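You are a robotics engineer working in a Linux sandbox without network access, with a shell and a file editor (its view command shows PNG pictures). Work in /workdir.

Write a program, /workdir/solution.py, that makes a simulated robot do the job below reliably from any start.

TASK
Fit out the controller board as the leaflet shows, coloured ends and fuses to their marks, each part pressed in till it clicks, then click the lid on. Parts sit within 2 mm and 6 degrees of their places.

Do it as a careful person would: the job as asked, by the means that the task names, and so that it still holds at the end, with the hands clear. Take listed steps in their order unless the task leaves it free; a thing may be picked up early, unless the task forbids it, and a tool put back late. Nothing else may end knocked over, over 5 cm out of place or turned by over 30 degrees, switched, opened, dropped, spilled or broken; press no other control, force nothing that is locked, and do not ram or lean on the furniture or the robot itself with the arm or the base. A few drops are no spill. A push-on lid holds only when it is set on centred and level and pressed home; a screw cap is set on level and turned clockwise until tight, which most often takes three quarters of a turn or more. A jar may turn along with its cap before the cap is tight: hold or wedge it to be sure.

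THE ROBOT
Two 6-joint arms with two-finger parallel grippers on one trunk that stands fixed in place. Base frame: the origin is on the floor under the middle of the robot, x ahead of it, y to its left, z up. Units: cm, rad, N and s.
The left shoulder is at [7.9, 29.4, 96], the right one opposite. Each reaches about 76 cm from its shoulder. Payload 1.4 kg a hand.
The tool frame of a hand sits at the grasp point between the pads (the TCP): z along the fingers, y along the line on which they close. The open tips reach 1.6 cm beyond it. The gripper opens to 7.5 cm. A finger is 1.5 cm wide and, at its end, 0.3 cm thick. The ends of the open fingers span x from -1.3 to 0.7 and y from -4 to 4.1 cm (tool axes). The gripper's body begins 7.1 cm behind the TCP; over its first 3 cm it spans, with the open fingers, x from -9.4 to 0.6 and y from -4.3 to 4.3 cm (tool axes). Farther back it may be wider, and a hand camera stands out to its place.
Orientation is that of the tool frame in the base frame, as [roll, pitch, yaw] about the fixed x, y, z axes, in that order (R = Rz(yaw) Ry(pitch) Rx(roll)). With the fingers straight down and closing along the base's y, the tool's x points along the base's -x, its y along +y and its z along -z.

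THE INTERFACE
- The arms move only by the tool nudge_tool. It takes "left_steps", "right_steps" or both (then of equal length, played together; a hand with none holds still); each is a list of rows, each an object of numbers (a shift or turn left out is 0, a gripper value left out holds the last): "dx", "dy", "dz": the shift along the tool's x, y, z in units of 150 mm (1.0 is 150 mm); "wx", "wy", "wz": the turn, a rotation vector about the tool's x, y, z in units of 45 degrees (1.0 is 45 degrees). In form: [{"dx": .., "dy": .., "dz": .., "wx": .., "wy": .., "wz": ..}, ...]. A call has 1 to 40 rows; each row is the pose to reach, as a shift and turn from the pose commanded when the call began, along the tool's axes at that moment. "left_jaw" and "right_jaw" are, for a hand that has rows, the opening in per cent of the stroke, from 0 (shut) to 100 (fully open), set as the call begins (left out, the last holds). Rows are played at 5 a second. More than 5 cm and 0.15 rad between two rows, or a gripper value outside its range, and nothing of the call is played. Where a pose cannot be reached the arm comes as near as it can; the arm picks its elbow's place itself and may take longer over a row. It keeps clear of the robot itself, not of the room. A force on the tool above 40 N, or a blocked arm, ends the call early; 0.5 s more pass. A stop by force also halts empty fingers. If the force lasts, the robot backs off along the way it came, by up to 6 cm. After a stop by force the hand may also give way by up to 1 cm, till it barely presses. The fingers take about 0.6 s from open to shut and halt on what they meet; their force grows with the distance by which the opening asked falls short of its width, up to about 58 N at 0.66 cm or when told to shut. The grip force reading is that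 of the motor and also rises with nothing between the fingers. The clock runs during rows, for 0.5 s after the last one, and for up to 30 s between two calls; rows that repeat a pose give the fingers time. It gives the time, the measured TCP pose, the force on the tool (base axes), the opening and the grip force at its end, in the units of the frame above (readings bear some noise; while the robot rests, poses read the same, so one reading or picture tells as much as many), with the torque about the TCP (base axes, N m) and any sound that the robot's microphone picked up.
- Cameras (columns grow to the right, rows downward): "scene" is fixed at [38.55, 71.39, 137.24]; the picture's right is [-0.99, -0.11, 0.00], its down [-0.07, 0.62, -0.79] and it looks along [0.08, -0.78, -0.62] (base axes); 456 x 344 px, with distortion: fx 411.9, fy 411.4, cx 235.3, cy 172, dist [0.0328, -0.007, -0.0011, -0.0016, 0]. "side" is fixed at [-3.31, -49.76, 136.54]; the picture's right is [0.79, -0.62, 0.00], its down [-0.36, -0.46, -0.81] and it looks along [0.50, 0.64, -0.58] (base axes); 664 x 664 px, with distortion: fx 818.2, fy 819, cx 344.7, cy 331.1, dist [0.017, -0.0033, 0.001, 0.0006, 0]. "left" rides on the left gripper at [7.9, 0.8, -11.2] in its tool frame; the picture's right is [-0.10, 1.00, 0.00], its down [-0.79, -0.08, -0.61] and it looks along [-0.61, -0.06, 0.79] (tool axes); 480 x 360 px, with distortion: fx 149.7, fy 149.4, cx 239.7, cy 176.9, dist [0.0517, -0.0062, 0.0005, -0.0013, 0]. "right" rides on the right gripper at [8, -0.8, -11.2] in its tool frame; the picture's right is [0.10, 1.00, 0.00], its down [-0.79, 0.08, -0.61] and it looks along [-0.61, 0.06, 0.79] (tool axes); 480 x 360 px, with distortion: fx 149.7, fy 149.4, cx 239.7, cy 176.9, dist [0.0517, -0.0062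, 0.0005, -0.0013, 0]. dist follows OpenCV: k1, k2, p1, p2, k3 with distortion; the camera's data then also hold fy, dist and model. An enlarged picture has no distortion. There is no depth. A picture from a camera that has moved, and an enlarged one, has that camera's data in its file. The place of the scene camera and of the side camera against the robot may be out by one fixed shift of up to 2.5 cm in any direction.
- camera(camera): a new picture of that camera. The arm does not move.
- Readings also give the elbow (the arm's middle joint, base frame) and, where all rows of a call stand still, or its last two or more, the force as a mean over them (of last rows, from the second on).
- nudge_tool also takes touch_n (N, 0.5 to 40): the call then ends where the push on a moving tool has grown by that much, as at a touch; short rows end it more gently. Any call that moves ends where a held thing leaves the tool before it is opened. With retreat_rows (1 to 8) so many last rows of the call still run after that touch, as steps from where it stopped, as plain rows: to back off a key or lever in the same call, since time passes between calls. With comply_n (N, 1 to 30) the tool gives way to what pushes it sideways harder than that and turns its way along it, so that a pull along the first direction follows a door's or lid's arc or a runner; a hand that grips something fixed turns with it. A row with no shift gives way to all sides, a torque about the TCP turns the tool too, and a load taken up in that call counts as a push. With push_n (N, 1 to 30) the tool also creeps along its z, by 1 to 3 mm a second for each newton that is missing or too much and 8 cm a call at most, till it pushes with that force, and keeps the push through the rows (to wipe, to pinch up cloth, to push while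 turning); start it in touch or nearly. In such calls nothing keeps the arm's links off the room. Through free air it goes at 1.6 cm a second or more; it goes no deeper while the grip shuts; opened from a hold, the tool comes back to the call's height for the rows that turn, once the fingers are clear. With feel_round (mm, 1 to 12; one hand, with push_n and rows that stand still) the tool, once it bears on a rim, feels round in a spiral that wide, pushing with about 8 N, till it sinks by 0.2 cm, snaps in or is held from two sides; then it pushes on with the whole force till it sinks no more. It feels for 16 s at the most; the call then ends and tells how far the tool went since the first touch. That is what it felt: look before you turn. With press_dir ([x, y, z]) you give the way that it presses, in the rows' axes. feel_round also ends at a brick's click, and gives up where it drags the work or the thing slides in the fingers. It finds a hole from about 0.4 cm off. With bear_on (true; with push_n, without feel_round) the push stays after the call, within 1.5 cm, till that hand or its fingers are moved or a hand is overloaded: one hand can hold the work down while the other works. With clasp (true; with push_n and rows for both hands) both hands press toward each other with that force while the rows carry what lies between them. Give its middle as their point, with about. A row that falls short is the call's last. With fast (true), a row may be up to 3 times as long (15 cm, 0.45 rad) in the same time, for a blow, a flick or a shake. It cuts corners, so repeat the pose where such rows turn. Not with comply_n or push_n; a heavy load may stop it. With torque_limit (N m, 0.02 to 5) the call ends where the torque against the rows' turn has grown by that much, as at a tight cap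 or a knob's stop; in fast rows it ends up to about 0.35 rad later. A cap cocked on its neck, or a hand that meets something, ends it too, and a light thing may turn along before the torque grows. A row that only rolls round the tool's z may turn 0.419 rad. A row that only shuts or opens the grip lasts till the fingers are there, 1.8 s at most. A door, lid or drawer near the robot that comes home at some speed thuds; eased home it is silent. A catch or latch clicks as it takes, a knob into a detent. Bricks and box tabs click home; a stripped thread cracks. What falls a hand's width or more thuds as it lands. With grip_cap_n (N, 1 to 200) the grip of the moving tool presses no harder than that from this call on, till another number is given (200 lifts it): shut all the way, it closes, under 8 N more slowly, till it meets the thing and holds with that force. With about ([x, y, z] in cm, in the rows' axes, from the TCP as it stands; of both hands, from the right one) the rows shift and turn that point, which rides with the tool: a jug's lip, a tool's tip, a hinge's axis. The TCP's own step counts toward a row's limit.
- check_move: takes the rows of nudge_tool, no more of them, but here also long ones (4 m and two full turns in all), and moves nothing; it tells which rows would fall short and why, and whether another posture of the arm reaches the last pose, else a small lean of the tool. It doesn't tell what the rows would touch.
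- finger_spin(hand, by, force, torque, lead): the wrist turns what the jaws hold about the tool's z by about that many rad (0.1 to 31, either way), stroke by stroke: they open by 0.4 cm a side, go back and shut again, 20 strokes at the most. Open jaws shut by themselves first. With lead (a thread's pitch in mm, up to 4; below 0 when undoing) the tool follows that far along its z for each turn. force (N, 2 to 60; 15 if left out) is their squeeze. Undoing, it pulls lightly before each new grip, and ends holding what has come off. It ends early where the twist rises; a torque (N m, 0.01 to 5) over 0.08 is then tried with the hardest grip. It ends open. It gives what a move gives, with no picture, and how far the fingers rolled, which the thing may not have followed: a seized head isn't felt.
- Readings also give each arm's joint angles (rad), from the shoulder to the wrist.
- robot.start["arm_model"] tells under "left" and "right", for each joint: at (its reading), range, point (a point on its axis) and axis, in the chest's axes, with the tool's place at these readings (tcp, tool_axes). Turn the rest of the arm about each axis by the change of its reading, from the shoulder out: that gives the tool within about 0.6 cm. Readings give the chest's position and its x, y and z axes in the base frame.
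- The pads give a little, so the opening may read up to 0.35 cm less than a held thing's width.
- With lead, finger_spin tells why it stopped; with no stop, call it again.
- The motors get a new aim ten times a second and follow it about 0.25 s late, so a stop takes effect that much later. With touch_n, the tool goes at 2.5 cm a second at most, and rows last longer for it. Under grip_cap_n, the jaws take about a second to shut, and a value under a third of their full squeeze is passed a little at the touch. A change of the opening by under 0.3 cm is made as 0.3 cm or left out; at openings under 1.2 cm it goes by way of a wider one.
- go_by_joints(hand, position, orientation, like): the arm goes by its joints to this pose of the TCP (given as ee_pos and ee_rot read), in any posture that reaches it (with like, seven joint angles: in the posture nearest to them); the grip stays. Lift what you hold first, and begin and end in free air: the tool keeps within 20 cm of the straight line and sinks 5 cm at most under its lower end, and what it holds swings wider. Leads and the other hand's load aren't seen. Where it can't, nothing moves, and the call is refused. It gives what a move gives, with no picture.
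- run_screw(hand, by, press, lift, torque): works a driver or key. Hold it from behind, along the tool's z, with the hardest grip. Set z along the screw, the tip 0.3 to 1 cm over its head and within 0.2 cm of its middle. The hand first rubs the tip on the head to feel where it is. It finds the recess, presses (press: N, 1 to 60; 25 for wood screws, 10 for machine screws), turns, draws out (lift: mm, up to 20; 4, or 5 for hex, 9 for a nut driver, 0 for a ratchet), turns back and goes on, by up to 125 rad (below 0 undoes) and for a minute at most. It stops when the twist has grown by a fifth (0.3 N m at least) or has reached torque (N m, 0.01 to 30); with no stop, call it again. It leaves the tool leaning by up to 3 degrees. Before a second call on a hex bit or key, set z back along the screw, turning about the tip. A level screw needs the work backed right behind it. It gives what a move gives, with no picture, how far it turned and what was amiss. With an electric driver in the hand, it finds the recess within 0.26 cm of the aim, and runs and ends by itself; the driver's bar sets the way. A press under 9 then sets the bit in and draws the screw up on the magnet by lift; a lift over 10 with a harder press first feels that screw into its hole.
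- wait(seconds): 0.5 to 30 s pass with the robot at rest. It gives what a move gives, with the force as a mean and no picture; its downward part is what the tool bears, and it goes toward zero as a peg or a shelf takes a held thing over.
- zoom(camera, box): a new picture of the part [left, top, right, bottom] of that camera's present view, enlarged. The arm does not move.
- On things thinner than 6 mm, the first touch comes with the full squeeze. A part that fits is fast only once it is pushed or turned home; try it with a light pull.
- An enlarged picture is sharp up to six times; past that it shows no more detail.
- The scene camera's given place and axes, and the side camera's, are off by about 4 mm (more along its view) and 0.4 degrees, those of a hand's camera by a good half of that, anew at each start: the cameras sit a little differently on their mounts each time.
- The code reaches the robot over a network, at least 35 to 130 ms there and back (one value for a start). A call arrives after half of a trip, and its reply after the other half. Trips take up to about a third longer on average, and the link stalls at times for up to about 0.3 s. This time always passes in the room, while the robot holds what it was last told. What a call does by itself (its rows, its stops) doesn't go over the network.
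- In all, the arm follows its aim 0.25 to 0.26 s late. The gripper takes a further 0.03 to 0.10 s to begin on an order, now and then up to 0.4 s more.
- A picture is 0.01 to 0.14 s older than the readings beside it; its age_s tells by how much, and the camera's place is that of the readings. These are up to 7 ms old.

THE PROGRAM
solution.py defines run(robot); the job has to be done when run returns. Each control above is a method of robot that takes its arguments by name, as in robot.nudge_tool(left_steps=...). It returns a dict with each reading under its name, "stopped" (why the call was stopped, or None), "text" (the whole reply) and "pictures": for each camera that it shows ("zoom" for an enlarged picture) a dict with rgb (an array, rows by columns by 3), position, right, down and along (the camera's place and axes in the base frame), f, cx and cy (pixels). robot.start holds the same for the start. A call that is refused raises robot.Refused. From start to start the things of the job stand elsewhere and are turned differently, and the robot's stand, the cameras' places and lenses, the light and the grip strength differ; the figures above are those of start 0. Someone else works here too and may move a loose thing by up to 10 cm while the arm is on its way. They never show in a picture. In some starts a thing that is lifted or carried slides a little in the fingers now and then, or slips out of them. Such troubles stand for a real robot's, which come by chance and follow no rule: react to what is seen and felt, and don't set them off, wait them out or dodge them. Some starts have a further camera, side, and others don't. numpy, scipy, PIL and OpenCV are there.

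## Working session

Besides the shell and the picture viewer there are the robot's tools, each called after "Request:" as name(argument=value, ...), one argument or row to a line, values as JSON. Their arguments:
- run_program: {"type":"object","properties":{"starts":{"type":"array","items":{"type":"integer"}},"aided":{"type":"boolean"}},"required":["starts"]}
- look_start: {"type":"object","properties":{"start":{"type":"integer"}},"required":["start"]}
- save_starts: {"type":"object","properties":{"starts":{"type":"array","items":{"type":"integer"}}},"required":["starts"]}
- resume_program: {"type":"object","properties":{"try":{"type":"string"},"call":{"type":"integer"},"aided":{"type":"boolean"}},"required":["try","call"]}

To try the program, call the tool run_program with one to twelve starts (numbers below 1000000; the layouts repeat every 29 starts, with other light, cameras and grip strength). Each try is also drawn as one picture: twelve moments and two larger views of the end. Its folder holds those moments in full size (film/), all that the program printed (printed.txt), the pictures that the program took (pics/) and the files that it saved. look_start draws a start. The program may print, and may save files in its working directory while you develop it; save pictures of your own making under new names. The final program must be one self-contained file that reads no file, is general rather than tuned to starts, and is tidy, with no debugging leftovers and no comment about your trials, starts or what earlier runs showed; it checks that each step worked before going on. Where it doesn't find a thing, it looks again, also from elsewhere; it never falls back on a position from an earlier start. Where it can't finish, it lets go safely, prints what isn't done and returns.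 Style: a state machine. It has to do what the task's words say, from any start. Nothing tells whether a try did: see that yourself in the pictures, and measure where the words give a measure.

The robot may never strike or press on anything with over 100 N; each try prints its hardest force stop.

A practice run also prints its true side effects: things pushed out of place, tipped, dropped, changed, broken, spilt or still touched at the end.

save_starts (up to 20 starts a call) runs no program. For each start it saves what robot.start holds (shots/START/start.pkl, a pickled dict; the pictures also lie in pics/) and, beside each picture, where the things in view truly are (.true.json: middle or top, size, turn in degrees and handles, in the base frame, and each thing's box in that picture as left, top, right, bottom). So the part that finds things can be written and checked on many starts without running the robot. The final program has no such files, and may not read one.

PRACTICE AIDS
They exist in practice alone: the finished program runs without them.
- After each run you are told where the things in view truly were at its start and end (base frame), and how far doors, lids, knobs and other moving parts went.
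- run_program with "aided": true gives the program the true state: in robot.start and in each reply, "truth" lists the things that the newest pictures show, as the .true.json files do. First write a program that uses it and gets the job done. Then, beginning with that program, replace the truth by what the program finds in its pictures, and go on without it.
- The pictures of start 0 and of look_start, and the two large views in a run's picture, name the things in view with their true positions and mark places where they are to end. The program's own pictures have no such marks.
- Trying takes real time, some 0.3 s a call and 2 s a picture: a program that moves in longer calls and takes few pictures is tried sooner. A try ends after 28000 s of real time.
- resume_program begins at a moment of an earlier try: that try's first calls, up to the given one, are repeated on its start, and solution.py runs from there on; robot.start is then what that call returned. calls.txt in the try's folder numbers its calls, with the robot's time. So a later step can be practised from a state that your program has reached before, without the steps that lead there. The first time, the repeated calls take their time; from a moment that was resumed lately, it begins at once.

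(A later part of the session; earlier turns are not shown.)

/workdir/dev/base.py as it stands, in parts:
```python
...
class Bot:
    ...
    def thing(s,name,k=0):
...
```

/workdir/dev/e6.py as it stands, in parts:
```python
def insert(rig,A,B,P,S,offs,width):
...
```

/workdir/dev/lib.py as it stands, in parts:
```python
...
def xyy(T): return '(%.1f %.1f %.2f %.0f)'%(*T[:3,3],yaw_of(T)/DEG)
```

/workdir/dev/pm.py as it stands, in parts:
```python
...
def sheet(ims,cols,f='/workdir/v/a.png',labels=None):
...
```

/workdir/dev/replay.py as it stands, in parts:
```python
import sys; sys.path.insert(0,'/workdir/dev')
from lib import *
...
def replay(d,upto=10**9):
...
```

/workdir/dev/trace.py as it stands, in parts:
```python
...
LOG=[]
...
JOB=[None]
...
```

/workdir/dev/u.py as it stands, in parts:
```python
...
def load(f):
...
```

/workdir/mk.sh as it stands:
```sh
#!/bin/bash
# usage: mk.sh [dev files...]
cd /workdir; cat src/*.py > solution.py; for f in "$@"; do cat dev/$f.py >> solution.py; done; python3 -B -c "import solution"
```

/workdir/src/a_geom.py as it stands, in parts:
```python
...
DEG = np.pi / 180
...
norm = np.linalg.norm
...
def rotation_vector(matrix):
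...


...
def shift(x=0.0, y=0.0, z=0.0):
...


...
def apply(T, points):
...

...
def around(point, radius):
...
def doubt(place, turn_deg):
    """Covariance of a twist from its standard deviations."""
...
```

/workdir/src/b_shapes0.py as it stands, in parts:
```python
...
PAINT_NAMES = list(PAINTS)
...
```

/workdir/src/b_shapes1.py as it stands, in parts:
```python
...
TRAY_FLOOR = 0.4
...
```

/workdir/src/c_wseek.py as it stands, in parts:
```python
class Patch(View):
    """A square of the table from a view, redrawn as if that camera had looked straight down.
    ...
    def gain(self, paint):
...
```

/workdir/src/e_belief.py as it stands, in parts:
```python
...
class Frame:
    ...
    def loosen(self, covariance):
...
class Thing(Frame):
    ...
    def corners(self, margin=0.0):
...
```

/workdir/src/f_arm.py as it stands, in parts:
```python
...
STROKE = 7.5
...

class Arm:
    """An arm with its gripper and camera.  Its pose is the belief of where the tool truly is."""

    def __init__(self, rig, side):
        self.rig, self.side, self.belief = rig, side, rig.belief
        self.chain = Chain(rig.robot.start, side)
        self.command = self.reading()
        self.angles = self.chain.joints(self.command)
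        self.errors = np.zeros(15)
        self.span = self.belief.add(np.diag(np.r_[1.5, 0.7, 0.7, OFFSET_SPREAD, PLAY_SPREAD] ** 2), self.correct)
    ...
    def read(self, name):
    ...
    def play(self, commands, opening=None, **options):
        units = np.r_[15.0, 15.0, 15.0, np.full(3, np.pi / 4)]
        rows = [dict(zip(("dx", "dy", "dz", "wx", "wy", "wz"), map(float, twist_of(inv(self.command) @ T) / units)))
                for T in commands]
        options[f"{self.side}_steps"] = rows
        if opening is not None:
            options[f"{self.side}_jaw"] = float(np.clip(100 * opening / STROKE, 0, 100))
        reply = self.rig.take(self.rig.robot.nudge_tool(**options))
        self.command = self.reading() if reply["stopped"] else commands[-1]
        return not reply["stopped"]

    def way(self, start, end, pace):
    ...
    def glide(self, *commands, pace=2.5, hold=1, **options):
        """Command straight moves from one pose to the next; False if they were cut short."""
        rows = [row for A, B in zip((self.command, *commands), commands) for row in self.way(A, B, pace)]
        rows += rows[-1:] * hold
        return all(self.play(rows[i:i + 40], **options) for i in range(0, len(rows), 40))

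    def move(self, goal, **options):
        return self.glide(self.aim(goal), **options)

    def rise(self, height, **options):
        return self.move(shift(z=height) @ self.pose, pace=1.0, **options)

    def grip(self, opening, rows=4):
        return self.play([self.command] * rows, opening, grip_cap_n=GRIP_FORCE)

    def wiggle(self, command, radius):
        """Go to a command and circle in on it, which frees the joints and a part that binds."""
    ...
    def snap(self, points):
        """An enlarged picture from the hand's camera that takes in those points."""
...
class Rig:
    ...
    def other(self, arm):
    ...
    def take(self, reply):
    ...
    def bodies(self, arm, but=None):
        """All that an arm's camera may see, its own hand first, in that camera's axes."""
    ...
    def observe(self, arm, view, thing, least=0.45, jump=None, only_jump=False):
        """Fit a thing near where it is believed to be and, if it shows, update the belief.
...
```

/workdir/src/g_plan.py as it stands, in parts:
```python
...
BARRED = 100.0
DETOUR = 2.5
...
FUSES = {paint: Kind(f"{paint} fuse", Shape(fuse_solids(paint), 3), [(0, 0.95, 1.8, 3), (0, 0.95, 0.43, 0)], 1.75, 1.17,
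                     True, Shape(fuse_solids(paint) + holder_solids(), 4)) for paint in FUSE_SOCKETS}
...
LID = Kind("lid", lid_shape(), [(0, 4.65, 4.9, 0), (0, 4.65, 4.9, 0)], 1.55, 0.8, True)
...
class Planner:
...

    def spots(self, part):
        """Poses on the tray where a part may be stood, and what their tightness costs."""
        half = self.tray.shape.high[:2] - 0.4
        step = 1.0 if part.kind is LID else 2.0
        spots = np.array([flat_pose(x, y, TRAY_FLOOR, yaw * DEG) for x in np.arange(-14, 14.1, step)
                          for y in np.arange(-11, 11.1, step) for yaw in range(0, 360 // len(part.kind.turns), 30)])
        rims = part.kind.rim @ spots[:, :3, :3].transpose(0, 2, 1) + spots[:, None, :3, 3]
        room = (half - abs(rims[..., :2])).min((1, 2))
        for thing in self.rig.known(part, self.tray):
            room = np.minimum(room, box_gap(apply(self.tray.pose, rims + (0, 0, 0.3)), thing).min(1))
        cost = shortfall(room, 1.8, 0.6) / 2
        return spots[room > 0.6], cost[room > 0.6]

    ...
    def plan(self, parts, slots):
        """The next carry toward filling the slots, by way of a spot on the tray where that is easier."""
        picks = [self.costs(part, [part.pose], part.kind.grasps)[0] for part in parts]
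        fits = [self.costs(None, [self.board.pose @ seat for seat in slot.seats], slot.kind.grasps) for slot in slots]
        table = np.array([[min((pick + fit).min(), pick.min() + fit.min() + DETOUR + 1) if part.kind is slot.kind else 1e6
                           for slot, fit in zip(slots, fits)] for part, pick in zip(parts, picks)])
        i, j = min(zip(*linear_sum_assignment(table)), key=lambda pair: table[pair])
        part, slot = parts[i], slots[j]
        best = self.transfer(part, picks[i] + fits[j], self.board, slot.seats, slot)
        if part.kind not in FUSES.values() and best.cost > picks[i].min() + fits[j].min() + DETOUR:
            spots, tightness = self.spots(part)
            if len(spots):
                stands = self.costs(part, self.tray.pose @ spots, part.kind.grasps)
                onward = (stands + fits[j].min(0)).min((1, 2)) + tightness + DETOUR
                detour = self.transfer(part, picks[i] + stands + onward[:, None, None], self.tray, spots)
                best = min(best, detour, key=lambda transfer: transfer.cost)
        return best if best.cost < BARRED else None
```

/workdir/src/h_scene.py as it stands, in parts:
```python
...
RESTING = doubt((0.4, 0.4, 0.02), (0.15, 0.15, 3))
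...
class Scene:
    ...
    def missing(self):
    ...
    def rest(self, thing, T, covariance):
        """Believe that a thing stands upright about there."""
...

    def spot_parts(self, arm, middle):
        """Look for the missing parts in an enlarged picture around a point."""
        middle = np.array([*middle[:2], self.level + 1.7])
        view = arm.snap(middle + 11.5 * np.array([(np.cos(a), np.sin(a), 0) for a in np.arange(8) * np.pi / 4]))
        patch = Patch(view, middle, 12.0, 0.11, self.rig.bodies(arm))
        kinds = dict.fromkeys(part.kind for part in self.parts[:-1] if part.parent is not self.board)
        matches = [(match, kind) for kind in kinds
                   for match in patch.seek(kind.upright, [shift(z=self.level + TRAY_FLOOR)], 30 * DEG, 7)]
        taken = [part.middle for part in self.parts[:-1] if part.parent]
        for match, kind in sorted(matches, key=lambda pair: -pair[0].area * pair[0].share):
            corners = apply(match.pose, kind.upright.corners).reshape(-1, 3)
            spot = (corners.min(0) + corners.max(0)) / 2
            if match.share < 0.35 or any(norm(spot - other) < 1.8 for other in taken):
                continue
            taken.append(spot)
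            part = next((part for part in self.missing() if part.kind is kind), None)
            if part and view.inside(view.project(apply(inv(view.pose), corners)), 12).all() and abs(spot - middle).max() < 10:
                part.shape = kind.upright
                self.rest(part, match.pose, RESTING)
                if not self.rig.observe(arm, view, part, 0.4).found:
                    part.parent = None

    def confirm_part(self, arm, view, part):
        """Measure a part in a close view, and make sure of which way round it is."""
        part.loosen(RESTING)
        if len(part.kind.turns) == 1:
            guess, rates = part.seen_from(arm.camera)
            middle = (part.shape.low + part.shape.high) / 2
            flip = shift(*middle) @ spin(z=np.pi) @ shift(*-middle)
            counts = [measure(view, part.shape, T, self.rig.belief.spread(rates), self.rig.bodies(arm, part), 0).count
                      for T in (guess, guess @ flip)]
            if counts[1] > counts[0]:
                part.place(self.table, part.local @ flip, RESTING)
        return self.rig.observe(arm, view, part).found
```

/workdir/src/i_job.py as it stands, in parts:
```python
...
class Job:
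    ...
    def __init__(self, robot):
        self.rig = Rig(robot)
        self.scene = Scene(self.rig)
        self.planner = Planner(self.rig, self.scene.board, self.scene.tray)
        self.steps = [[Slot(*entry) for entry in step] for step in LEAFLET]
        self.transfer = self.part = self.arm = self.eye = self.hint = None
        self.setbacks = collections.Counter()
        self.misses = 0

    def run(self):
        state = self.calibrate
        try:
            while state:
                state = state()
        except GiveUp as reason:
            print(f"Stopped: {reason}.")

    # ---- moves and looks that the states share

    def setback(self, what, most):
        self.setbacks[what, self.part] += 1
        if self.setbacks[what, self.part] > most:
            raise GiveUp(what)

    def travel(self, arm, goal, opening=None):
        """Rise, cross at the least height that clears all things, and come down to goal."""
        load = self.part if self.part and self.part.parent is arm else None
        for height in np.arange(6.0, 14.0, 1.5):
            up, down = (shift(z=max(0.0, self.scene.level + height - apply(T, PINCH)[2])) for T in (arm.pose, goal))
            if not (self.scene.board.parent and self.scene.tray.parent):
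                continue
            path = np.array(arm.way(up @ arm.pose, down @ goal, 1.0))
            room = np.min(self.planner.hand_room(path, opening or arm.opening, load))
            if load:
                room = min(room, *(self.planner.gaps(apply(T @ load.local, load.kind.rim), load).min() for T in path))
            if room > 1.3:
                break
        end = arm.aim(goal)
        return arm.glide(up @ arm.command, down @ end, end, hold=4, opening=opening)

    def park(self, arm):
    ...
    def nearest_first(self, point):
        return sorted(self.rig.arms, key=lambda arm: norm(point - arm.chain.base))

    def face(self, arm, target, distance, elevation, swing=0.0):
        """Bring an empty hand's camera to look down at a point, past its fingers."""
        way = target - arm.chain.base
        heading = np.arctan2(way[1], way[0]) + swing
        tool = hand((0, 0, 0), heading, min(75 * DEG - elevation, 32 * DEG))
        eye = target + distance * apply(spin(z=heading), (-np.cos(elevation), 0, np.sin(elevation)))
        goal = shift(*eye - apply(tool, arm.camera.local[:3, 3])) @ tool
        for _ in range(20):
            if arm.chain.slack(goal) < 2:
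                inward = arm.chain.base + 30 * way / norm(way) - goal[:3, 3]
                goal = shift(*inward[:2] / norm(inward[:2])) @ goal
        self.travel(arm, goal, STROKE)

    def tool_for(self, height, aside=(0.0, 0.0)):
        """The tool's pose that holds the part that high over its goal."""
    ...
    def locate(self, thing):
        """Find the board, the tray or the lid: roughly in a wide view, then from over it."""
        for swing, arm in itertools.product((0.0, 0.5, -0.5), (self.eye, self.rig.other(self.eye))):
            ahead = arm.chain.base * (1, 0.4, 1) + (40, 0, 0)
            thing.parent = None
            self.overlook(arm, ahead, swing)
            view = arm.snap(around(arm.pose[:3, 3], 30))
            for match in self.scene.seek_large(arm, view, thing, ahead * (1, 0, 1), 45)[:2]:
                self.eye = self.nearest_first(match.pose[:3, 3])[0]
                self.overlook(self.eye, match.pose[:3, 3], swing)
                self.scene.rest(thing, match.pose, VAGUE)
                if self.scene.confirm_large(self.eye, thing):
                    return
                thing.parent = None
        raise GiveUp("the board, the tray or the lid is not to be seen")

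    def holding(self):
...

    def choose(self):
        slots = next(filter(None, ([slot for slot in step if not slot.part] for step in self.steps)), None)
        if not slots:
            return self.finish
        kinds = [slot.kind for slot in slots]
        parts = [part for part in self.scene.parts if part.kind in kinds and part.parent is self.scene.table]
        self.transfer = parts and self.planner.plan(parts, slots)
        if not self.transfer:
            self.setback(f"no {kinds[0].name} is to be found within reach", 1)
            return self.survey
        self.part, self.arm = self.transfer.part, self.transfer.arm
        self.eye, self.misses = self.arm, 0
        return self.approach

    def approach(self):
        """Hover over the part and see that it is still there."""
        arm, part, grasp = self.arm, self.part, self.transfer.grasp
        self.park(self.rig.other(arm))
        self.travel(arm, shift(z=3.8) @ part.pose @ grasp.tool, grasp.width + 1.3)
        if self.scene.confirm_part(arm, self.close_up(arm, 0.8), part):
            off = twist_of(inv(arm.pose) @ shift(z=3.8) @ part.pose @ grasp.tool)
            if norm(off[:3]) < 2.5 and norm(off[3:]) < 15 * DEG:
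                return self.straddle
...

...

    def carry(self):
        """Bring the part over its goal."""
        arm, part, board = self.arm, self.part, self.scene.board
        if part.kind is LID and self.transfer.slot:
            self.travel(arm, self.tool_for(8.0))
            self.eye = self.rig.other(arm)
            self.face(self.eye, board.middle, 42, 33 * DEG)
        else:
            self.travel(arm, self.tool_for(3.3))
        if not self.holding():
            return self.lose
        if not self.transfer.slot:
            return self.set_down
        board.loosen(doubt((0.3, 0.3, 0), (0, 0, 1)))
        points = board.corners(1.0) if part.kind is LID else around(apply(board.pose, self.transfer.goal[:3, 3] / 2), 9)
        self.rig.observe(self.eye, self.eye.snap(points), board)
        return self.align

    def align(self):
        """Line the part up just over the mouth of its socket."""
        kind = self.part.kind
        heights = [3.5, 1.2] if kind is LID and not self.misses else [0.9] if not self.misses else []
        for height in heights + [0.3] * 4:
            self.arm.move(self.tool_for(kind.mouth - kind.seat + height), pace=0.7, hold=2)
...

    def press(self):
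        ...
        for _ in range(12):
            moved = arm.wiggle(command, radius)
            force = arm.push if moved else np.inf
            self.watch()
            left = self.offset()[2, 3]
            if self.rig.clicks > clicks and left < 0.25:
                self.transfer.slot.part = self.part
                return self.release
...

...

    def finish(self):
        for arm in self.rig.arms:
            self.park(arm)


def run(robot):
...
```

```bash
cd /workdir && cat runs/012_start28/trace.txt; cat runs/012_start0/trace.txt; ls runs/012_start28; sed -n '/def tpose/,$p' dev/pm.py; cat dev/u.py; python3 -c "
import pickle
L=pickle.load(open('dev/layouts.pkl','rb')); print(type(L), type(L[28])); print(L[28])" | cut -c1-3000
```

```text
  calibrate #0
    p1 fingers 0.88/115 [ 0.35 -0.14  0.11|-0.3  0.1 -0.0]
    p2 fingers 0.87/111 [-0.32  0.08 -0.11|-0.3 -0.1 -0.1]
  survey #6
    p4 board 0.90/265 at(46.8 23.2 74.08 2)
    p5 board 0.85/437 at(46.6 23.0 74.25 1)
    p7 lid 0.75/236 at(50.8 -16.2 74.35 4)
    p8 lid 0.71/356 at(51.7 -17.2 74.38 3)
    p10 other 0.95/40 at(50.4 -8.5 73.98 93)
    p11 other 0.92/58 at(50.6 -8.5 73.97 93)
    p12 other 0.98/41 at(50.2 -8.6 74.04 95)
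    p13 board 0.35/118 MISS at(46.7 23.0 74.04 1)
    p14 other 0.98/101 at(49.7 -8.1 73.95 96)
    p15 board 0.86/116 at(48.2 22.1 73.90 2)
  search #29
    p16 radio 0.81/46 at(43.5 -6.2 74.29 -82) motor 0.83/15 at(58.2 1.1 74.28 -88) motor 1.00/20 at(53.4 0.4 74.28 -88) motor 0.94/17 at(57.6 6.1 74.28 -87) motor 0.91/20 at(52.8 5.4 74.28 -83) termi 0.82/41 at(47.6 4.6 74.29 -81) termi 0.76/26 at(48.3 -0.4 74.30 -80) blue  0.90/35 at(39.3 -1.7 74.35 98)
    p18 motor 0.91/31 at(59.1 -4.0 74.29 -82)
    p20 relay 0.95/42 at(53.5 -4.8 74.29 98)
    p53 red f 0.82/27 at(38.2 3.1 74.35 98)
  choose #76
== motor driver left head 90 lean 20 cost 0.2 at [52.7  5.4 74.3] to slot [45.  25.8]
cpu 15.763895987999998 pics 53
  calibrate #0
    p1 fingers 0.88/112 [ 0.16 -0.20 -0.05|-0.3 -0.0 -0.3]
    p2 fingers 0.85/107 [ 0.07  0.03  0.04|-0.3 -0.1 -0.1]
  survey #6
    p4 board 0.92/311 at(57.9 21.2 73.99 -1)
    p5 board 0.89/455 at(57.8 21.2 73.94 -1)
    p7 lid 0.81/255 at(48.1 -15.7 74.26 7)
    p8 lid 0.74/338 at(48.1 -15.9 74.35 6)
    p10 other 0.95/39 at(47.7 -7.7 73.95 96)
    p11 other 0.95/59 at(47.7 -7.7 73.93 96)
    p12 other 0.72/50 at(47.7 -7.8 73.90 96)
    p13 board 0.67/215 at(57.6 21.5 73.83 1)
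    p14 other 0.97/56 at(47.9 -8.1 73.80 94)
    p15 board 0.97/273 at(57.4 21.4 73.84 1)
  search #29
    p16 relay 0.97/29 at(51.9 -5.0 74.23 93) motor 0.95/20 at(52.2 0.2 74.23 -89) motor 0.95/21 at(56.6 5.6 74.23 -88) motor 0.94/17 at(57.0 0.6 74.23 -88) termi 0.88/49 at(46.6 4.8 74.25 -86) termi 0.78/35 at(47.0 -0.3 74.26 -84) motor 0.89/24 at(51.8 5.2 74.25 -86)
    p17 radio 0.80/20 at(41.8 -5.7 74.25 -86) blue  1.00/14 at(37.9 -0.9 74.31 94) red f 0.86/18 at(37.5 4.1 74.30 94)
    p18 motor 0.83/34 at(57.5 -4.5 74.24 -86)
  choose #33
== motor driver left head 0 lean 20 cost 1.2 at [51.8  5.2 74.2] to slot [57.4 25.1]
cpu 5.524071063 pics 18
calls.txt
film
film.png
pics
printed.txt
rec.pkl
solution.py
trace.txt
def tpose(t): return flat_pose(*t['centre'][:2],t['foot_top_z'][0],t['yaw']*DEG)
def draw(view,items,k=2,crop=False,size=None):
    im=cv2.resize(np.clip(view.rgb,0,255).astype(np.uint8),None,fx=k,fy=k,interpolation=cv2.INTER_CUBIC); A=[]
    for shape,T,others in items:
        e=Edges(view,shape,T,others,shape.spacing)
        if not len(e.at): continue
        o,m=e.search(view,3); ok=(m*(abs(o)<1.3)).max(1)>.12; A.append(e.at)
        for a,g in zip(e.at,ok): cv2.circle(im,tuple(int(x*16) for x in (a+.5)*k-.5),16,(0,255,255) if g else (255,0,255),-1,cv2.LINE_AA,4)
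    if crop and A:
        A=np.concatenate(A)*k; c=(A.min(0)+A.max(0))/2; r=int((A.max(0)-A.min(0)).max()*.6)
        im=cv2.getRectSubPix(im,(2*r,2*r),tuple(map(float,c)))
    if size: im=cv2.resize(im,(size,im.shape[0]*size//im.shape[1]),interpolation=cv2.INTER_AREA)
    return im
def sheet(ims,cols,f='/workdir/v/a.png',labels=None):
    h=max(i.shape[0] for i in ims); w=max(i.shape[1] for i in ims)
    W=np.zeros((h*((len(ims)+cols-1)//cols),w*cols,3),np.uint8)
    for n,i in enumerate(ims):
        W[n//cols*h:n//cols*h+i.shape[0],n%cols*w:n%cols*w+i.shape[1]]=i
        if labels: cv2.putText(W,str(labels[n]),(n%cols*w+3,n//cols*h+14),0,.5,(255,255,0),1,cv2.LINE_AA)
    Image.fromarray(W).save(f)
import json,pickle,glob,numpy as np,cv2,os
from PIL import Image
def load(f):
    f=f.rsplit('.',1)[0] if f.endswith(('.png','.json')) else f
    p=json.load(open(f+'.json'))
    for k in('position','right','down','along'): p[k]=np.array(p[k],float)
    p['rgb']=np.array(Image.open(f+'.png').convert('RGB')); p['file']=f
    return p
def proj(p,X):
    d=np.asarray(X)-p['position']; z=d@p['along']
    return np.stack([d@p['right']/z*p['f']+p['cx'],d@p['down']/z*p.get('fy',p['f'])+p['cy']],-1)
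def runlog(d):
    log,start=pickle.load(open(d+'/log.pkl','rb'))
    fs=sorted([f for f in glob.glob(d+'/pics/*.png') if not os.path.basename(f).startswith('000_')],key=lambda f:int(os.path.basename(f).split('_')[0]))
    pics=[]
    for e in log:
        if e[0]=='pic':
            p=load(fs[e[2]['n']-1]); p.update(cam=e[1],tag=e[2]['tag'],truth=e[2]['truth'],read=e[3],box=e[2]['box']); pics.append(p)
    return log,start,pics
<class 'dict'> <class 'list'>
[{'name': 'controller board', 'centre': [47.0, 23.0, 75.0], 'size': [19.8, 13.8, 1.9], 'yaw': 3.0, 'tilt': 0, 'foot_top_z': [74.0, 75.9], 'box': [176, 280, 267, 434], 'c': [47.0, 23.0, 75.0]}, {'name': 'motor driver', 'centre': [56.4, 7.2, 75.6], 'size': [1.5, 2.0, 2.4], 'yaw': -80.0, 'tilt': 0, 'foot_top_z': [74.4, 76.8], 'box': [320, 257, 335, 277], 'c': [56.4, 7.2, 75.6]}, {'name': 'motor driver', 'centre': [57.3, 2.3, 75.6], 'size': [1.5, 2.0, 2.4], 'yaw': -80.0, 'tilt': 0, 'foot_top_z': [74.4, 76.8], 'box': [351, 244, 365, 263], 'c': [57.3, 2.3, 75.6]}, {'name': 'motor driver', 'centre': [58.1, -2.6, 75.6], 'size': [1.5, 2.0, 2.4], 'yaw': -80.0, 'tilt': 0, 'foot_top_z': [74.4, 76.8], 'box': [380, 230, 395, 250], 'c': [58.1, -2.6, 75.6]}, {'name': 'motor driver', 'centre': [51.7, 6.4, 75.6], 'size': [1.5, 2.0, 2.4], 'yaw': -80.0, 'tilt': 0, 'foot_top_z': [74.4, 76.8], 'box': [333, 284, 349, 304], 'c': [51.7, 6.4, 75.6]}, {'name': 'motor driver', 'centre': [52.5, 1.5, 75.6], 'size': [1.5, 2.0, 2.4], 'yaw': -80.0, 'tilt': 0, 'foot_top_z': [74.4, 76.8], 'box': [364, 271, 380, 291], 'c': [52.5, 1.5, 75.6]}, {'name': 'red blade fuse', 'centre': [37.7, 4.1, 75.4], 'size': [1.9, 0.5, 1.9], 'yaw': -80.0, 'tilt': 0, 'foot_top_z': [74.5, 76.4], 'box': [377, 374, 390, 384], 'c': [37.7, 4.1, 75.4]}, {'name': 'blue blade fuse',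 'centre': [38.5, -0.9, 75.4], 'size': [1.9, 0.5, 1.9], 'yaw': -80.0, 'tilt': 0, 'foot_top_z': [74.5, 76.4], 'box': [409, 359, 422, 369], 'c': [38.5, -0.9, 75.4]}, {'name': 'terminal block', 'centre': [46.5, 5.6, 75.4], 'size': [2.1, 1.4, 2.1], 'yaw': -80.0, 'tilt': 0, 'foot_top_z': [74.4, 76.5], 'box': [348, 317, 365, 334], 'c': [46.5, 5.6, 75.4]}, {'name': 'terminal block', 'centre': [47.3, 0.6, 75.4], 'size': [2.1, 1.4, 2.1], 'yaw': -80.0, 'tilt': 0, 'foot_top_z': [74.4, 76.5], 'box': [379, 303, 396, 319], 'c': [47.3, 0.6, 75.4]}, {'name': 'plug-in relay', 'centre': [52.7, -3.5, 75.8], 'size': [1.8, 2.3, 2.8], 'yaw': -80.0, 'tilt': 0, 'foot_top_z': [74.4, 77.2], 'box': [395, 260, 414, 281], 'c': [52.7, -3.5, 75.8]}, {'name': 'radio module', 'centre': [42.7, -5.2, 75.3], 'size': [2.6, 4.0, 1.8], 'yaw': -80.0, 'tilt': 0, 'foot_top_z': [74.4, 76.2], 'box': [421, 315, 450, 347], 'c': [42.7, -5.2, 75.3]}, {'name': 'fan lid', 'centre': [50.5, -15.1, 77.5], 'size': [19.7, 13.7, 6.3], 'yaw': 10.0, 'tilt': 0, 'foot_top_z': [74.4, 80.7], 'box': [411, 184, 510, 344], 'c': [50.5, -15.1, 77.5]}, {'name': 'antistatic tray', 'centre': [49.2, -6.9, 74.6], 'size': [32.5, 26.0, 1.1], 'yaw': -80.0, 'tilt': 0, 'foot_top_z': [74.0, 75.1], 'box': [297, 176, 515, 412], 'c': [49.2, -6.9, 74.6]}, {'name': 'folded teal t-shirt', 'centre': [49.1, -38.5, 77.1], 'size': [21.5, 24.4, 2.1], 'yaw': -89.0, 'tilt': 0, 'foot_top_z': [76.1, 78.1], 'box': [551, 153, 692, 284], 'c': [49.1, -38.5, 77.1]}, {'name': 'folded teal t-shirt', 'centre': [50.0, -39.2, 75.0], 'size': [21.5, 24.4, 2.1], 'yaw': -91.0, 'tilt': 0, 'foot_top_z': [73.8, 76.2], 'c': [50.0, -39.2, 75.
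```

```bash
cd /workdir && for s in 1 9 23 25; do sed -n '/search/,$p' runs/012_start$s/trace.txt | cut -c1-420; grep MISS runs/012_start$s/trace.txt | head -3| cut -c1-100; done; python3 v/pp.py runs/012_start28 3 600 13 16 17 26 35 53
```

```text
  search #29
    p16 radio 0.82/50 at(41.0 -7.4 74.31 -90) motor 0.89/16 at(51.9 -2.3 74.30 -93) blue  1.00/39 at(37.5 -2.4 74.36 90) motor 0.90/18 at(51.8 2.7 74.30 -92) red f 0.96/46 at(37.5 2.7 74.35 90) termi 0.80/35 at(46.7 2.7 74.30 -90) termi 0.79/26 at(46.7 -2.4 74.30 -89)
    p18 motor 0.97/30 at(56.8 -7.4 74.30 -90) motor 0.74/34 at(56.8 -2.4 74.30 -90) motor 0.80/36 at(56.8 2.7 74.30 -90)
    p20 relay 1.00/47 at(51.2 -7.5 74.30 90)
  choose #35
== motor driver left head 0 lean 25 cost 1.6 at [51.8  2.7 74.3] to slot [38.3 20.6]
cpu 6.604805531 pics 20
  search #29
    p16 radio 0.82/47 at(37.2 -9.5 74.32 -85) motor 1.00/19 at(47.4 -3.4 74.32 -86) motor 1.00/22 at(47.0 1.7 74.32 -88) termi 0.85/40 at(41.8 1.1 74.32 -84) termi 0.76/19 at(42.3 -3.9 74.33 -83) blue  0.88/35 at(33.2 -4.8 74.39 96) red f 0.96/48 at(32.7 0.3 74.38 96)
    p18 relay 1.00/47 at(47.3 -8.6 74.32 94) motor 0.86/31 at(52.8 -8.0 74.32 -84) motor 0.87/33 at(52.3 -3.0 74.32 -84) motor 0.76/35 at(51.9 2.1 74.32 -85)
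  choose #33
== motor driver left head 90 lean 15 cost 0.0 at [47.   1.7 74.3] to slot [39.2 13.5]
cpu 4.951404043 pics 18
  search #29
    p16 radio 0.87/53 at(39.8 -6.1 74.43 -89) motor 1.00/20 at(50.5 -0.7 74.42 -92) motor 0.95/20 at(50.4 4.3 74.42 -90) motor 0.94/16 at(55.2 4.5 74.42 -89) blue  0.97/38 at(36.2 -1.1 74.48 92) termi 0.82/27 at(45.3 -0.9 74.42 -89) red f 0.98/51 at(36.0 3.9 74.48 91) termi 0.83/35 at(45.2 4.1 74.43 -87)
    p18 motor 0.91/32 at(55.6 -5.6 74.43 -87) motor 0.90/36 at(55.4 -0.6 74.43 -88)
    p20 relay 1.00/46 at(50.0 -5.8 74.43 92)
  choose #35
== motor driver left head 0 lean 15 cost 1.7 at [50.3  4.4 74.4] to slot [40.2 26.4]
cpu 5.920446317 pics 20
  search #29
    p16 motor 0.95/21 at(53.5 -11.3 74.41 -89) radio 0.78/50 at(42.8 -16.7 74.40 -89) motor 0.89/17 at(58.4 -11.2 74.40 -90) motor 0.90/19 at(58.3 -6.1 74.40 -90) motor 0.95/21 at(53.4 -6.2 74.40 -90) termi 0.80/33 at(48.3 -11.5 74.41 -87) termi 0.83/40 at(48.1 -6.4 74.42 -88)
    p17 blue  0.93/14 at(39.1 -11.7 74.47 92) red f 0.89/24 at(39.0 -6.6 74.47 90)
    p18 motor 0.97/32 at(58.6 -16.3 74.41 -89)
    p20 relay 1.00/54 at(53.0 -16.4 74.42 92)
  choose #35
== motor driver right head 90 lean 15 cost 2.7 at [ 53.5 -11.3  74.4] to tray [43.5 -7.4]
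cpu 7.437077147 pics 20
```

View /workdir/v/a.png

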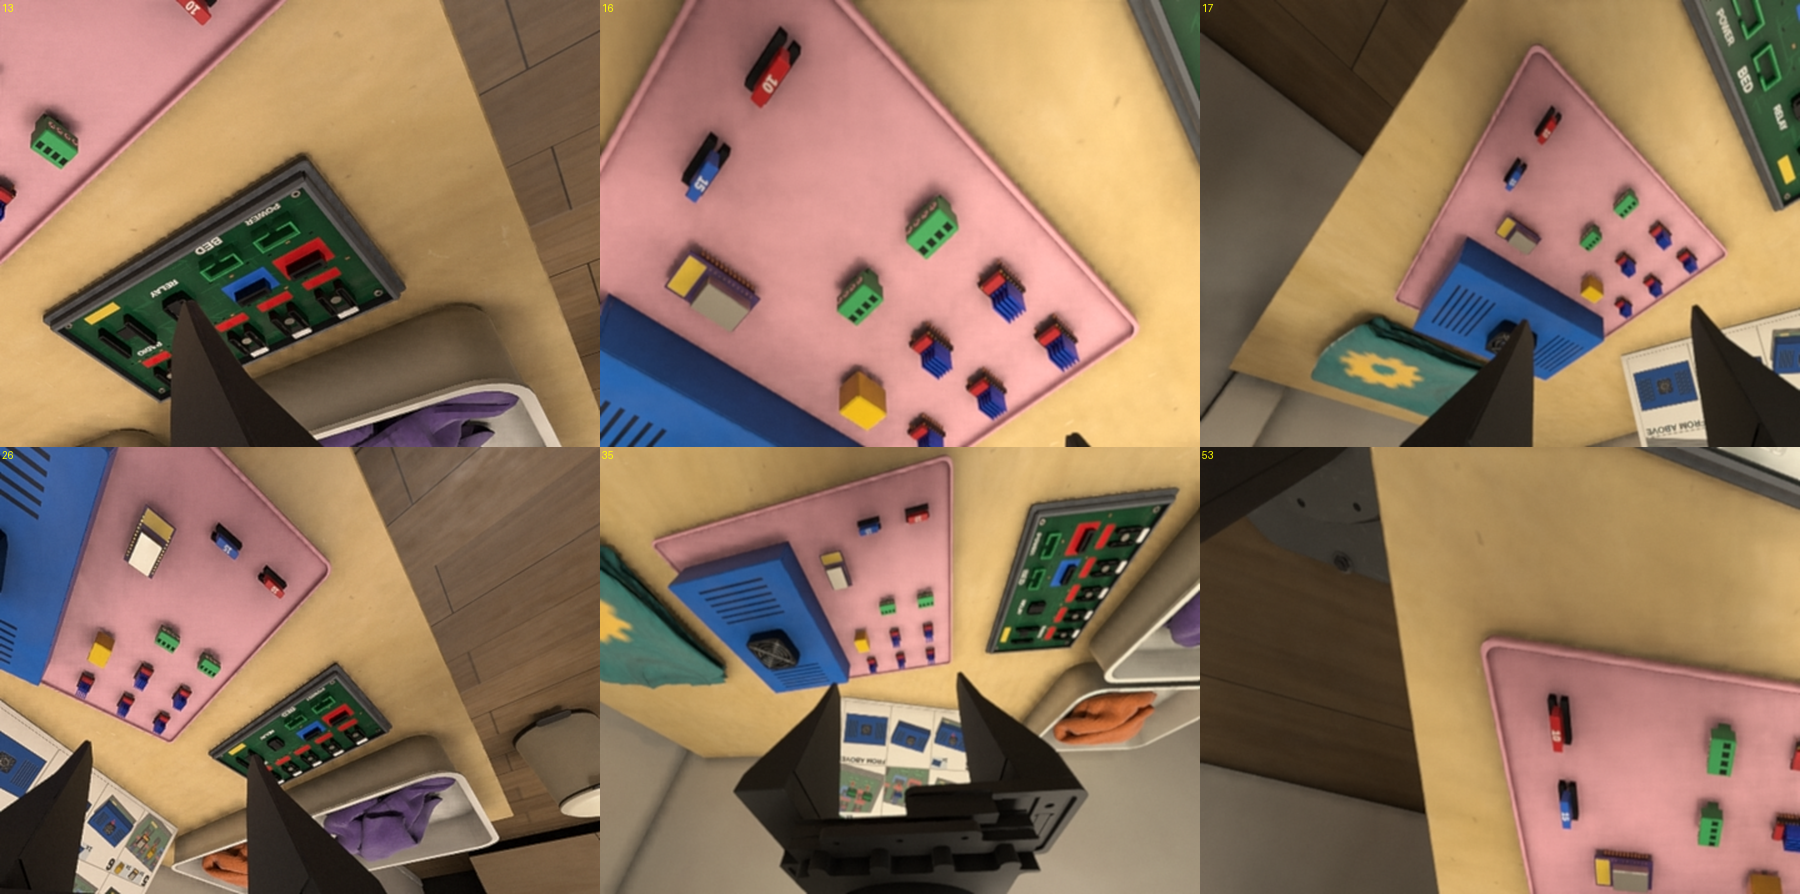

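```bash
cd /workdir && cat > v/t20.py <<'E'
import sys; sys.path.insert(0,'/workdir/dev')
from replay import *
import lib
_seek=lib.Patch.seek
def seek(self,shape,*a):
    r=_seek(self,shape,*a)
    if shape is lib.FUSES['red'].upright:
        print('pic',lib.JOB[0].rig.robot.npic,[(round(float(m.area),2),round(float(m.share),2),xyy(m.pose)) for m in r])
        ims.append(np.clip(self.rgb,0,255).astype(np.uint8))
        for p in ('red','black'):
            g=self.gain(PAINT_NAMES.index(p)); ims.append(np.dstack([np.clip(128+127*g,0,255)]*3).astype(np.uint8))
    return r
ims=[]
lib.Patch.seek=seek
replay('runs/012_start28',17)
print('\n'.join(lib.LOG[-4:]))
sheet([cv2.resize(i,None,fx=2,fy=2) for i in ims],3)
E
python3 v/t20.py
```

```text
pic 16 [(1.56, 0.55, '(38.5 3.4 74.30 97)'), (0.13, 0.03, '(58.7 0.9 74.30 3)'), (0.11, 0.03, '(59.2 -4.2 74.30 -13)'), (0.08, 0.02, '(53.8 0.1 74.30 3)'), (0.08, 0.02, '(57.9 5.9 74.30 0)'), (0.08, 0.02, '(53.1 5.3 74.30 7)')]
pic 17 [(0.78, 0.28, '(38.5 3.3 74.29 100)')]
    p15 board 0.86/116 at(48.2 22.1 73.90 2)
  search #29
    p16 radio 0.81/46 at(43.5 -6.2 74.29 -82) motor 0.83/15 at(58.2 1.1 74.28 -88) motor 1.00/20 at(53.4 0.4 74.28 -88) motor 0.94/17 at(57.6 6.1 74.28 -87) motor 0.91/20 at(52.8 5.4 74.28 -83) termi 0.82/41 at(47.6 4.6 74.29 -81) termi 0.76/26 at(48.3 -0.4 74.30 -80) blue  0.90/35 at(39.3 -1.7 74.35 98)
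cpu 5.215281613 pics 17
```

View /workdir/v/a.png

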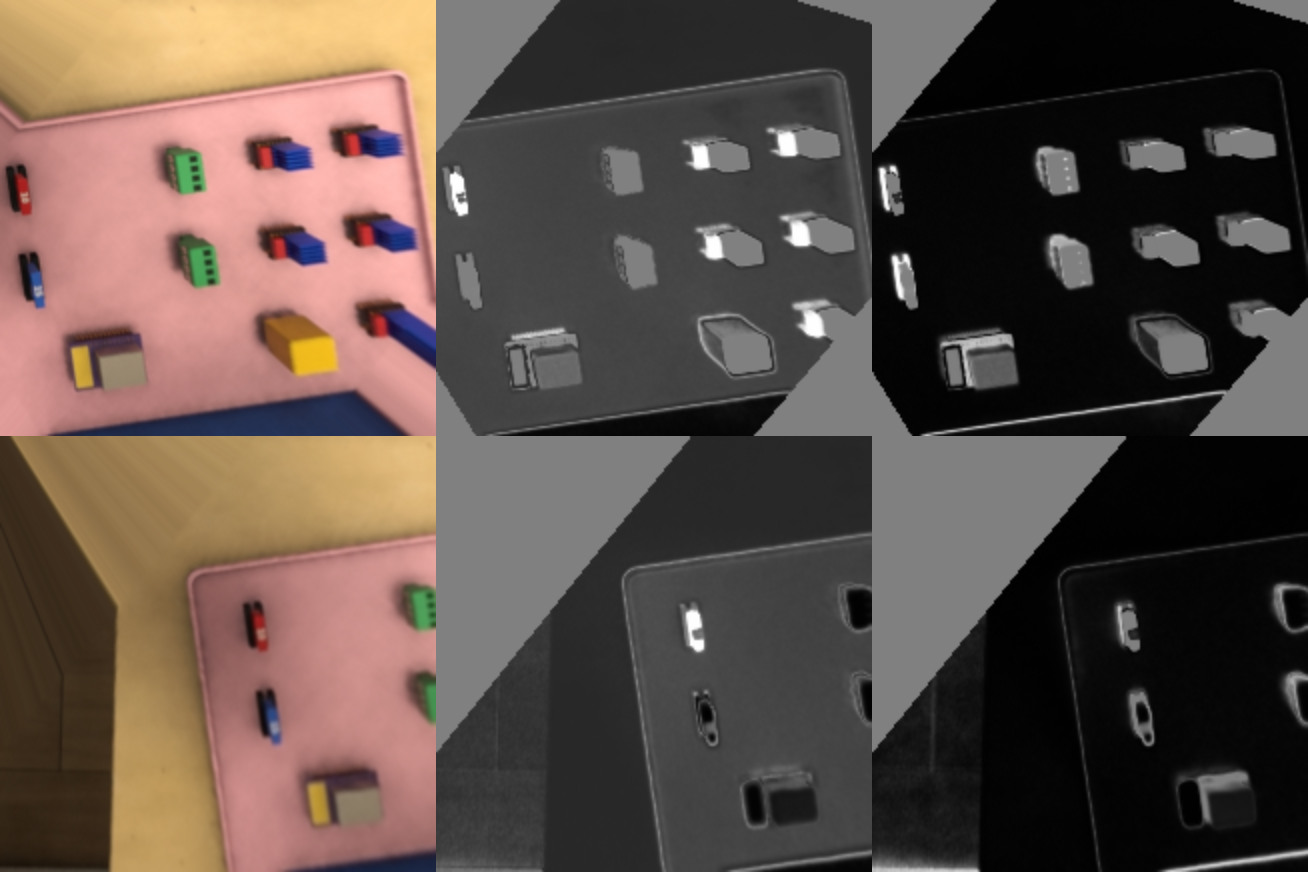

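```bash
cd /workdir && cp -r src /tmp/src_012 && python3 - <<'E'
import re
def sub(f,a,b,n=1):
    s=open(f).read(); assert s.count(a)>=1,(f,a); assert n!=1 or s.count(a)==1,(f,a,s.count(a)); open(f,'w').write(s.replace(a,b))
def cut(f,a,b,new):
    s=open(f).read(); i=s.index(a); j=s.index(b,i) if b else len(s); open(f,'w').write(s[:i]+new+s[j:])
open('dev/ed.py','w').write('''def sub(f,a,b,n=1):
    f='/workdir/src/'+f+'.py' if '.' not in f else f
    s=open(f).read(); assert s.count(a)>=1,(f,a); assert n!=1 or s.count(a)==1,(f,a,s.count(a)); open(f,'w').write(s.replace(a,b))
def cut(f,a,b,new):
    f='/workdir/src/'+f+'.py' if '.' not in f else f
    s=open(f).read(); i=s.index(a); j=s.index(b,i) if b else len(s); open(f,'w').write(s[:i]+new+s[j:])
''')
f='src/f_arm.py'
sub(f,'''class Arm:
''','''class Interrupted(Exception):
    """A move was cut short."""


class Arm:
''')
sub(f,'''        return not reply["stopped"]
''','''        if reply["stopped"]:
            raise Interrupted(self)
''')
sub(f,'''        """Command straight moves from one pose to the next; False if they were cut short."""''','''        """Command straight moves from one pose to the next."""''')
sub(f,'''        return all(self.play(rows[i:i + 40], **options) for i in range(0, len(rows), 40))''','''        for i in range(0, len(rows), 40):
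            self.play(rows[i:i + 40], **options)''')
sub(f,'return self.glide(','self.glide(')
sub(f,'return self.move(','self.move(')
sub(f,'return self.play(','self.play(',2)

f='src/h_scene.py'
cut(f,'    def spot_parts(','    def confirm_part(','''    def candidates(self, arm, middle, half, kinds):
        """An enlarged picture around a point, and in it the best match for each unknown thing."""
        middle = np.array([*middle[:2], self.level + 1.7])
        view = arm.snap(middle + half * np.array([(np.cos(a), np.sin(a), 0) for a in np.arange(8) * np.pi / 4]))
        patch = Patch(view, middle, half, 0.05 + half / 200, self.rig.bodies(arm))
        matches = [(match, kind) for kind in dict.fromkeys(kinds)
                   for match in patch.seek(kind.upright, [shift(z=self.level + TRAY_FLOOR)], 30 * DEG, 7)]
        taken, found = [part.middle for part in self.parts[:-1] if part.parent], []
        for match, kind in sorted(matches, key=lambda pair: -pair[0].area * pair[0].share):
            spot = apply(match.pose, (kind.upright.low + kind.upright.high) / 2)
            if match.share > 0.18 and all(norm(spot - other) > 1.8 for other in taken):
                taken.append(spot)
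                found.append((match, kind, spot))
        return view, found

    def spot_parts(self, arm, middle):
        """Look for the missing parts around a point, and then closely at each likely spot."""
        for _, likely, spot in self.candidates(arm, middle, 12.0, [part.kind for part in self.missing()])[1]:
            if likely not in [part.kind for part in self.missing()]:
                continue
            view, found = self.candidates(arm, spot, 4.0, [part.kind for part in self.parts[:-1]])
            for match, kind, centre in found:
                part = next((part for part in self.missing() if part.kind is kind), None)
                if part and match.share > 0.33 and norm(centre - spot) < 2:
                    part.shape = kind.upright
                    self.rest(part, match.pose, RESTING)
                    if not self.rig.observe(arm, view, part, 0.5).found:
                        part.parent = None

''')

f='src/g_plan.py'
sub(f,'''        picks = [self.costs(part, [part.pose], part.kind.grasps)[0] for part in parts]
        fits =''','''        picks = [self.picks(part) for part in parts]
        fits =''')
sub(f,'''    def spots(self, part):''','''    def picks(self, part):
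        """The cost of taking a part, per arm and grasp; a held part leaves no choice."""
        grasps = part.kind.grasps
        if part.parent not in self.rig.arms:
            return self.costs(part, [part.pose], grasps)[0]
        costs = np.full((2, len(grasps)), BARRED)
        costs[self.rig.arms.index(part.parent), np.argmin([norm(rotation_vector(part.local @ g.tool)) for g in grasps])] = 0
        return costs

    def spots(self, part):''')
cut(f,'''        if part.kind not in FUSES.values() and best.cost''',None,'''        if part.kind not in FUSES.values() and best.cost > picks[i].min() + fits[j].min() + DETOUR:
            best = min(filter(None, (best, self.detour(part, fits[j]))), key=lambda transfer: transfer.cost)
        return best if best.cost < BARRED else None

    def detour(self, part, fits=None):
        """A carry to the spot on the tray from which the part is best fitted, given what that costs."""
        spots, onward = self.spots(part)
        if not len(spots):
            return None
        stands = self.costs(part, self.tray.pose @ spots, part.kind.grasps)
        if fits is not None:
            onward = onward + (stands + fits.min(0)).min((1, 2)) + DETOUR
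        best = self.transfer(part, self.picks(part) + stands + onward[:, None, None], self.tray, spots)
        return best if best.cost < BARRED else None


''')

f='src/i_job.py'
cut(f,'    def run(self):','    # ---- moves','''    def run(self):
        state = self.calibrate
        while state:
            try:
                state = state()
            except Interrupted as stop:
                self.stalled, state = stop.args[0], self.recover
            except (GiveUp, self.rig.robot.Refused) as reason:
                print(f"Stopped: {reason}.")
                state = self.exits.pop(0)
        undone = [slot.kind.name for step in self.steps for slot in step if not slot.part]
        print("Not fitted: " + ", ".join(undone) if undone else "All parts and the lid have clicked in.")

''')
sub(f,'''self.eye = self.hint = None
''','''self.eye = self.hint = self.stalled = None
        self.exits = [self.abandon, self.finish, None]
''')
sub(f,'''        load = self.part if self.part and self.part.parent is arm else None
''','''        load = self.load(arm)
''')
sub(f,'''    def travel(self''','''    def load(self, arm):
        return self.part if self.part and self.part.parent is arm else None

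    def travel(self''')
sub(f,'return arm.glide(up','arm.glide(up')
sub(f,'''        return sorted(self.rig.arms, key=lambda arm: norm(point - arm.chain.base))''','''        """The arms whose cameras are not covered by the lid, by their distance from a point."""
        arms = [arm for arm in self.rig.arms if self.scene.lid.parent is not arm]
        return sorted(arms, key=lambda arm: norm(point - arm.chain.base))''')
sub(f,"Bring an empty hand's camera","Bring a hand's camera")
sub(f,'''        self.travel(arm, goal, STROKE)''','''        self.travel(arm, goal, None if self.load(arm) else STROKE)''')
sub(f,'''itertools.product((0.0, 0.5, -0.5), (self.eye, self.rig.other(self.eye))):
            ahead''','''itertools.product((0.0, 0.5, -0.5), self.nearest_first(self.eye.chain.base)):
            ahead''')
cut(f,'    def choose(self):','    def approach(','''    def choose(self):
        """Plan the next carry within the leaflet's first step that is not yet done."""
        slots = next(filter(None, ([slot for slot in step if not slot.part] for step in self.steps)), None)
        if not slots or self.abandon not in self.exits:
            return self.finish
        kinds = [slot.kind for slot in slots]
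        held = self.load(self.arm)
        parts = [part for part in self.scene.parts if part.kind in kinds and part.parent is self.scene.table]
        transfer = self.planner.plan([held] if held else parts, slots) if held or parts else None
        if not transfer:
            self.setback(f"no {kinds[0].name} can be found and brought to its place", 1)
            return self.survey
        self.transfer, self.part, self.arm = transfer, transfer.part, transfer.arm
        self.eye, self.misses = self.arm, 0
        return self.carry if held else self.approach

''')
cut(f,'    def carry(self):','    def align(','''    def carry(self):
        """Bring the part over its goal, and see that the board is still there."""
        arm, part, board = self.arm, self.part, self.scene.board
        self.park(self.rig.other(arm))
        if part.kind is LID and self.transfer.slot:
            self.travel(arm, self.tool_for(8.0))
            self.eye = self.rig.other(arm)
            self.face(self.eye, board.middle, 42, 33 * DEG)
        else:
            self.travel(arm, self.tool_for(3.3))
        if not self.holding():
            return self.lose
        if not self.transfer.slot:
            return self.set_down
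        board.loosen(doubt((0.3, 0.3, 0), (0, 0, 1)))
        points = board.corners(1.0) if part.kind is LID else around(apply(board.pose, self.transfer.goal[:3, 3] / 2), 9)
        if self.rig.observe(self.eye, self.eye.snap(points), board, 0.55).found:
            return self.align
        self.setback("the board does not show under the hand", 3)
        self.locate(board)
        return self.choose

''')
sub(f,'''            moved = arm.wiggle(command, radius)
            force = arm.push if moved else np.inf
''','''            try:
                arm.wiggle(command, radius)
                force = arm.push
            except Interrupted:
                force = np.inf
''')
sub(f,'''    def finish(self):
''','''    def recover(self):
        """Back off from whatever cut a move short."""
        self.setback("the arm keeps being stopped", 4)
        if self.load(self.arm):
            self.rig.take(self.rig.robot.wait(seconds=1.0))
            if not self.holding():
                return self.lose
        self.stalled.rise(3.0)
        return self.choose if self.transfer else self.calibrate

    def abandon(self):
        """Put a held part back on the tray."""
        transfer = self.load(self.arm) and self.planner.detour(self.part)
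        if not transfer:
            return self.finish
        self.transfer, self.eye = transfer, self.arm
        return self.carry

    def finish(self):
''')
E
./mk.sh trace && python3 - <<'E'
import sys; sys.path.insert(0,'/workdir/dev')
E
grep -n "stopped" runs/011_start13/calls.txt | head; tail -5 runs/011_start13/calls.txt | cut -c1-250
```

```text
508 772.7 s nudge_tool
509 772.8 s zoom
510 777.5 s nudge_tool
511 777.7 s zoom
512 779.0 s nudge_tool
```

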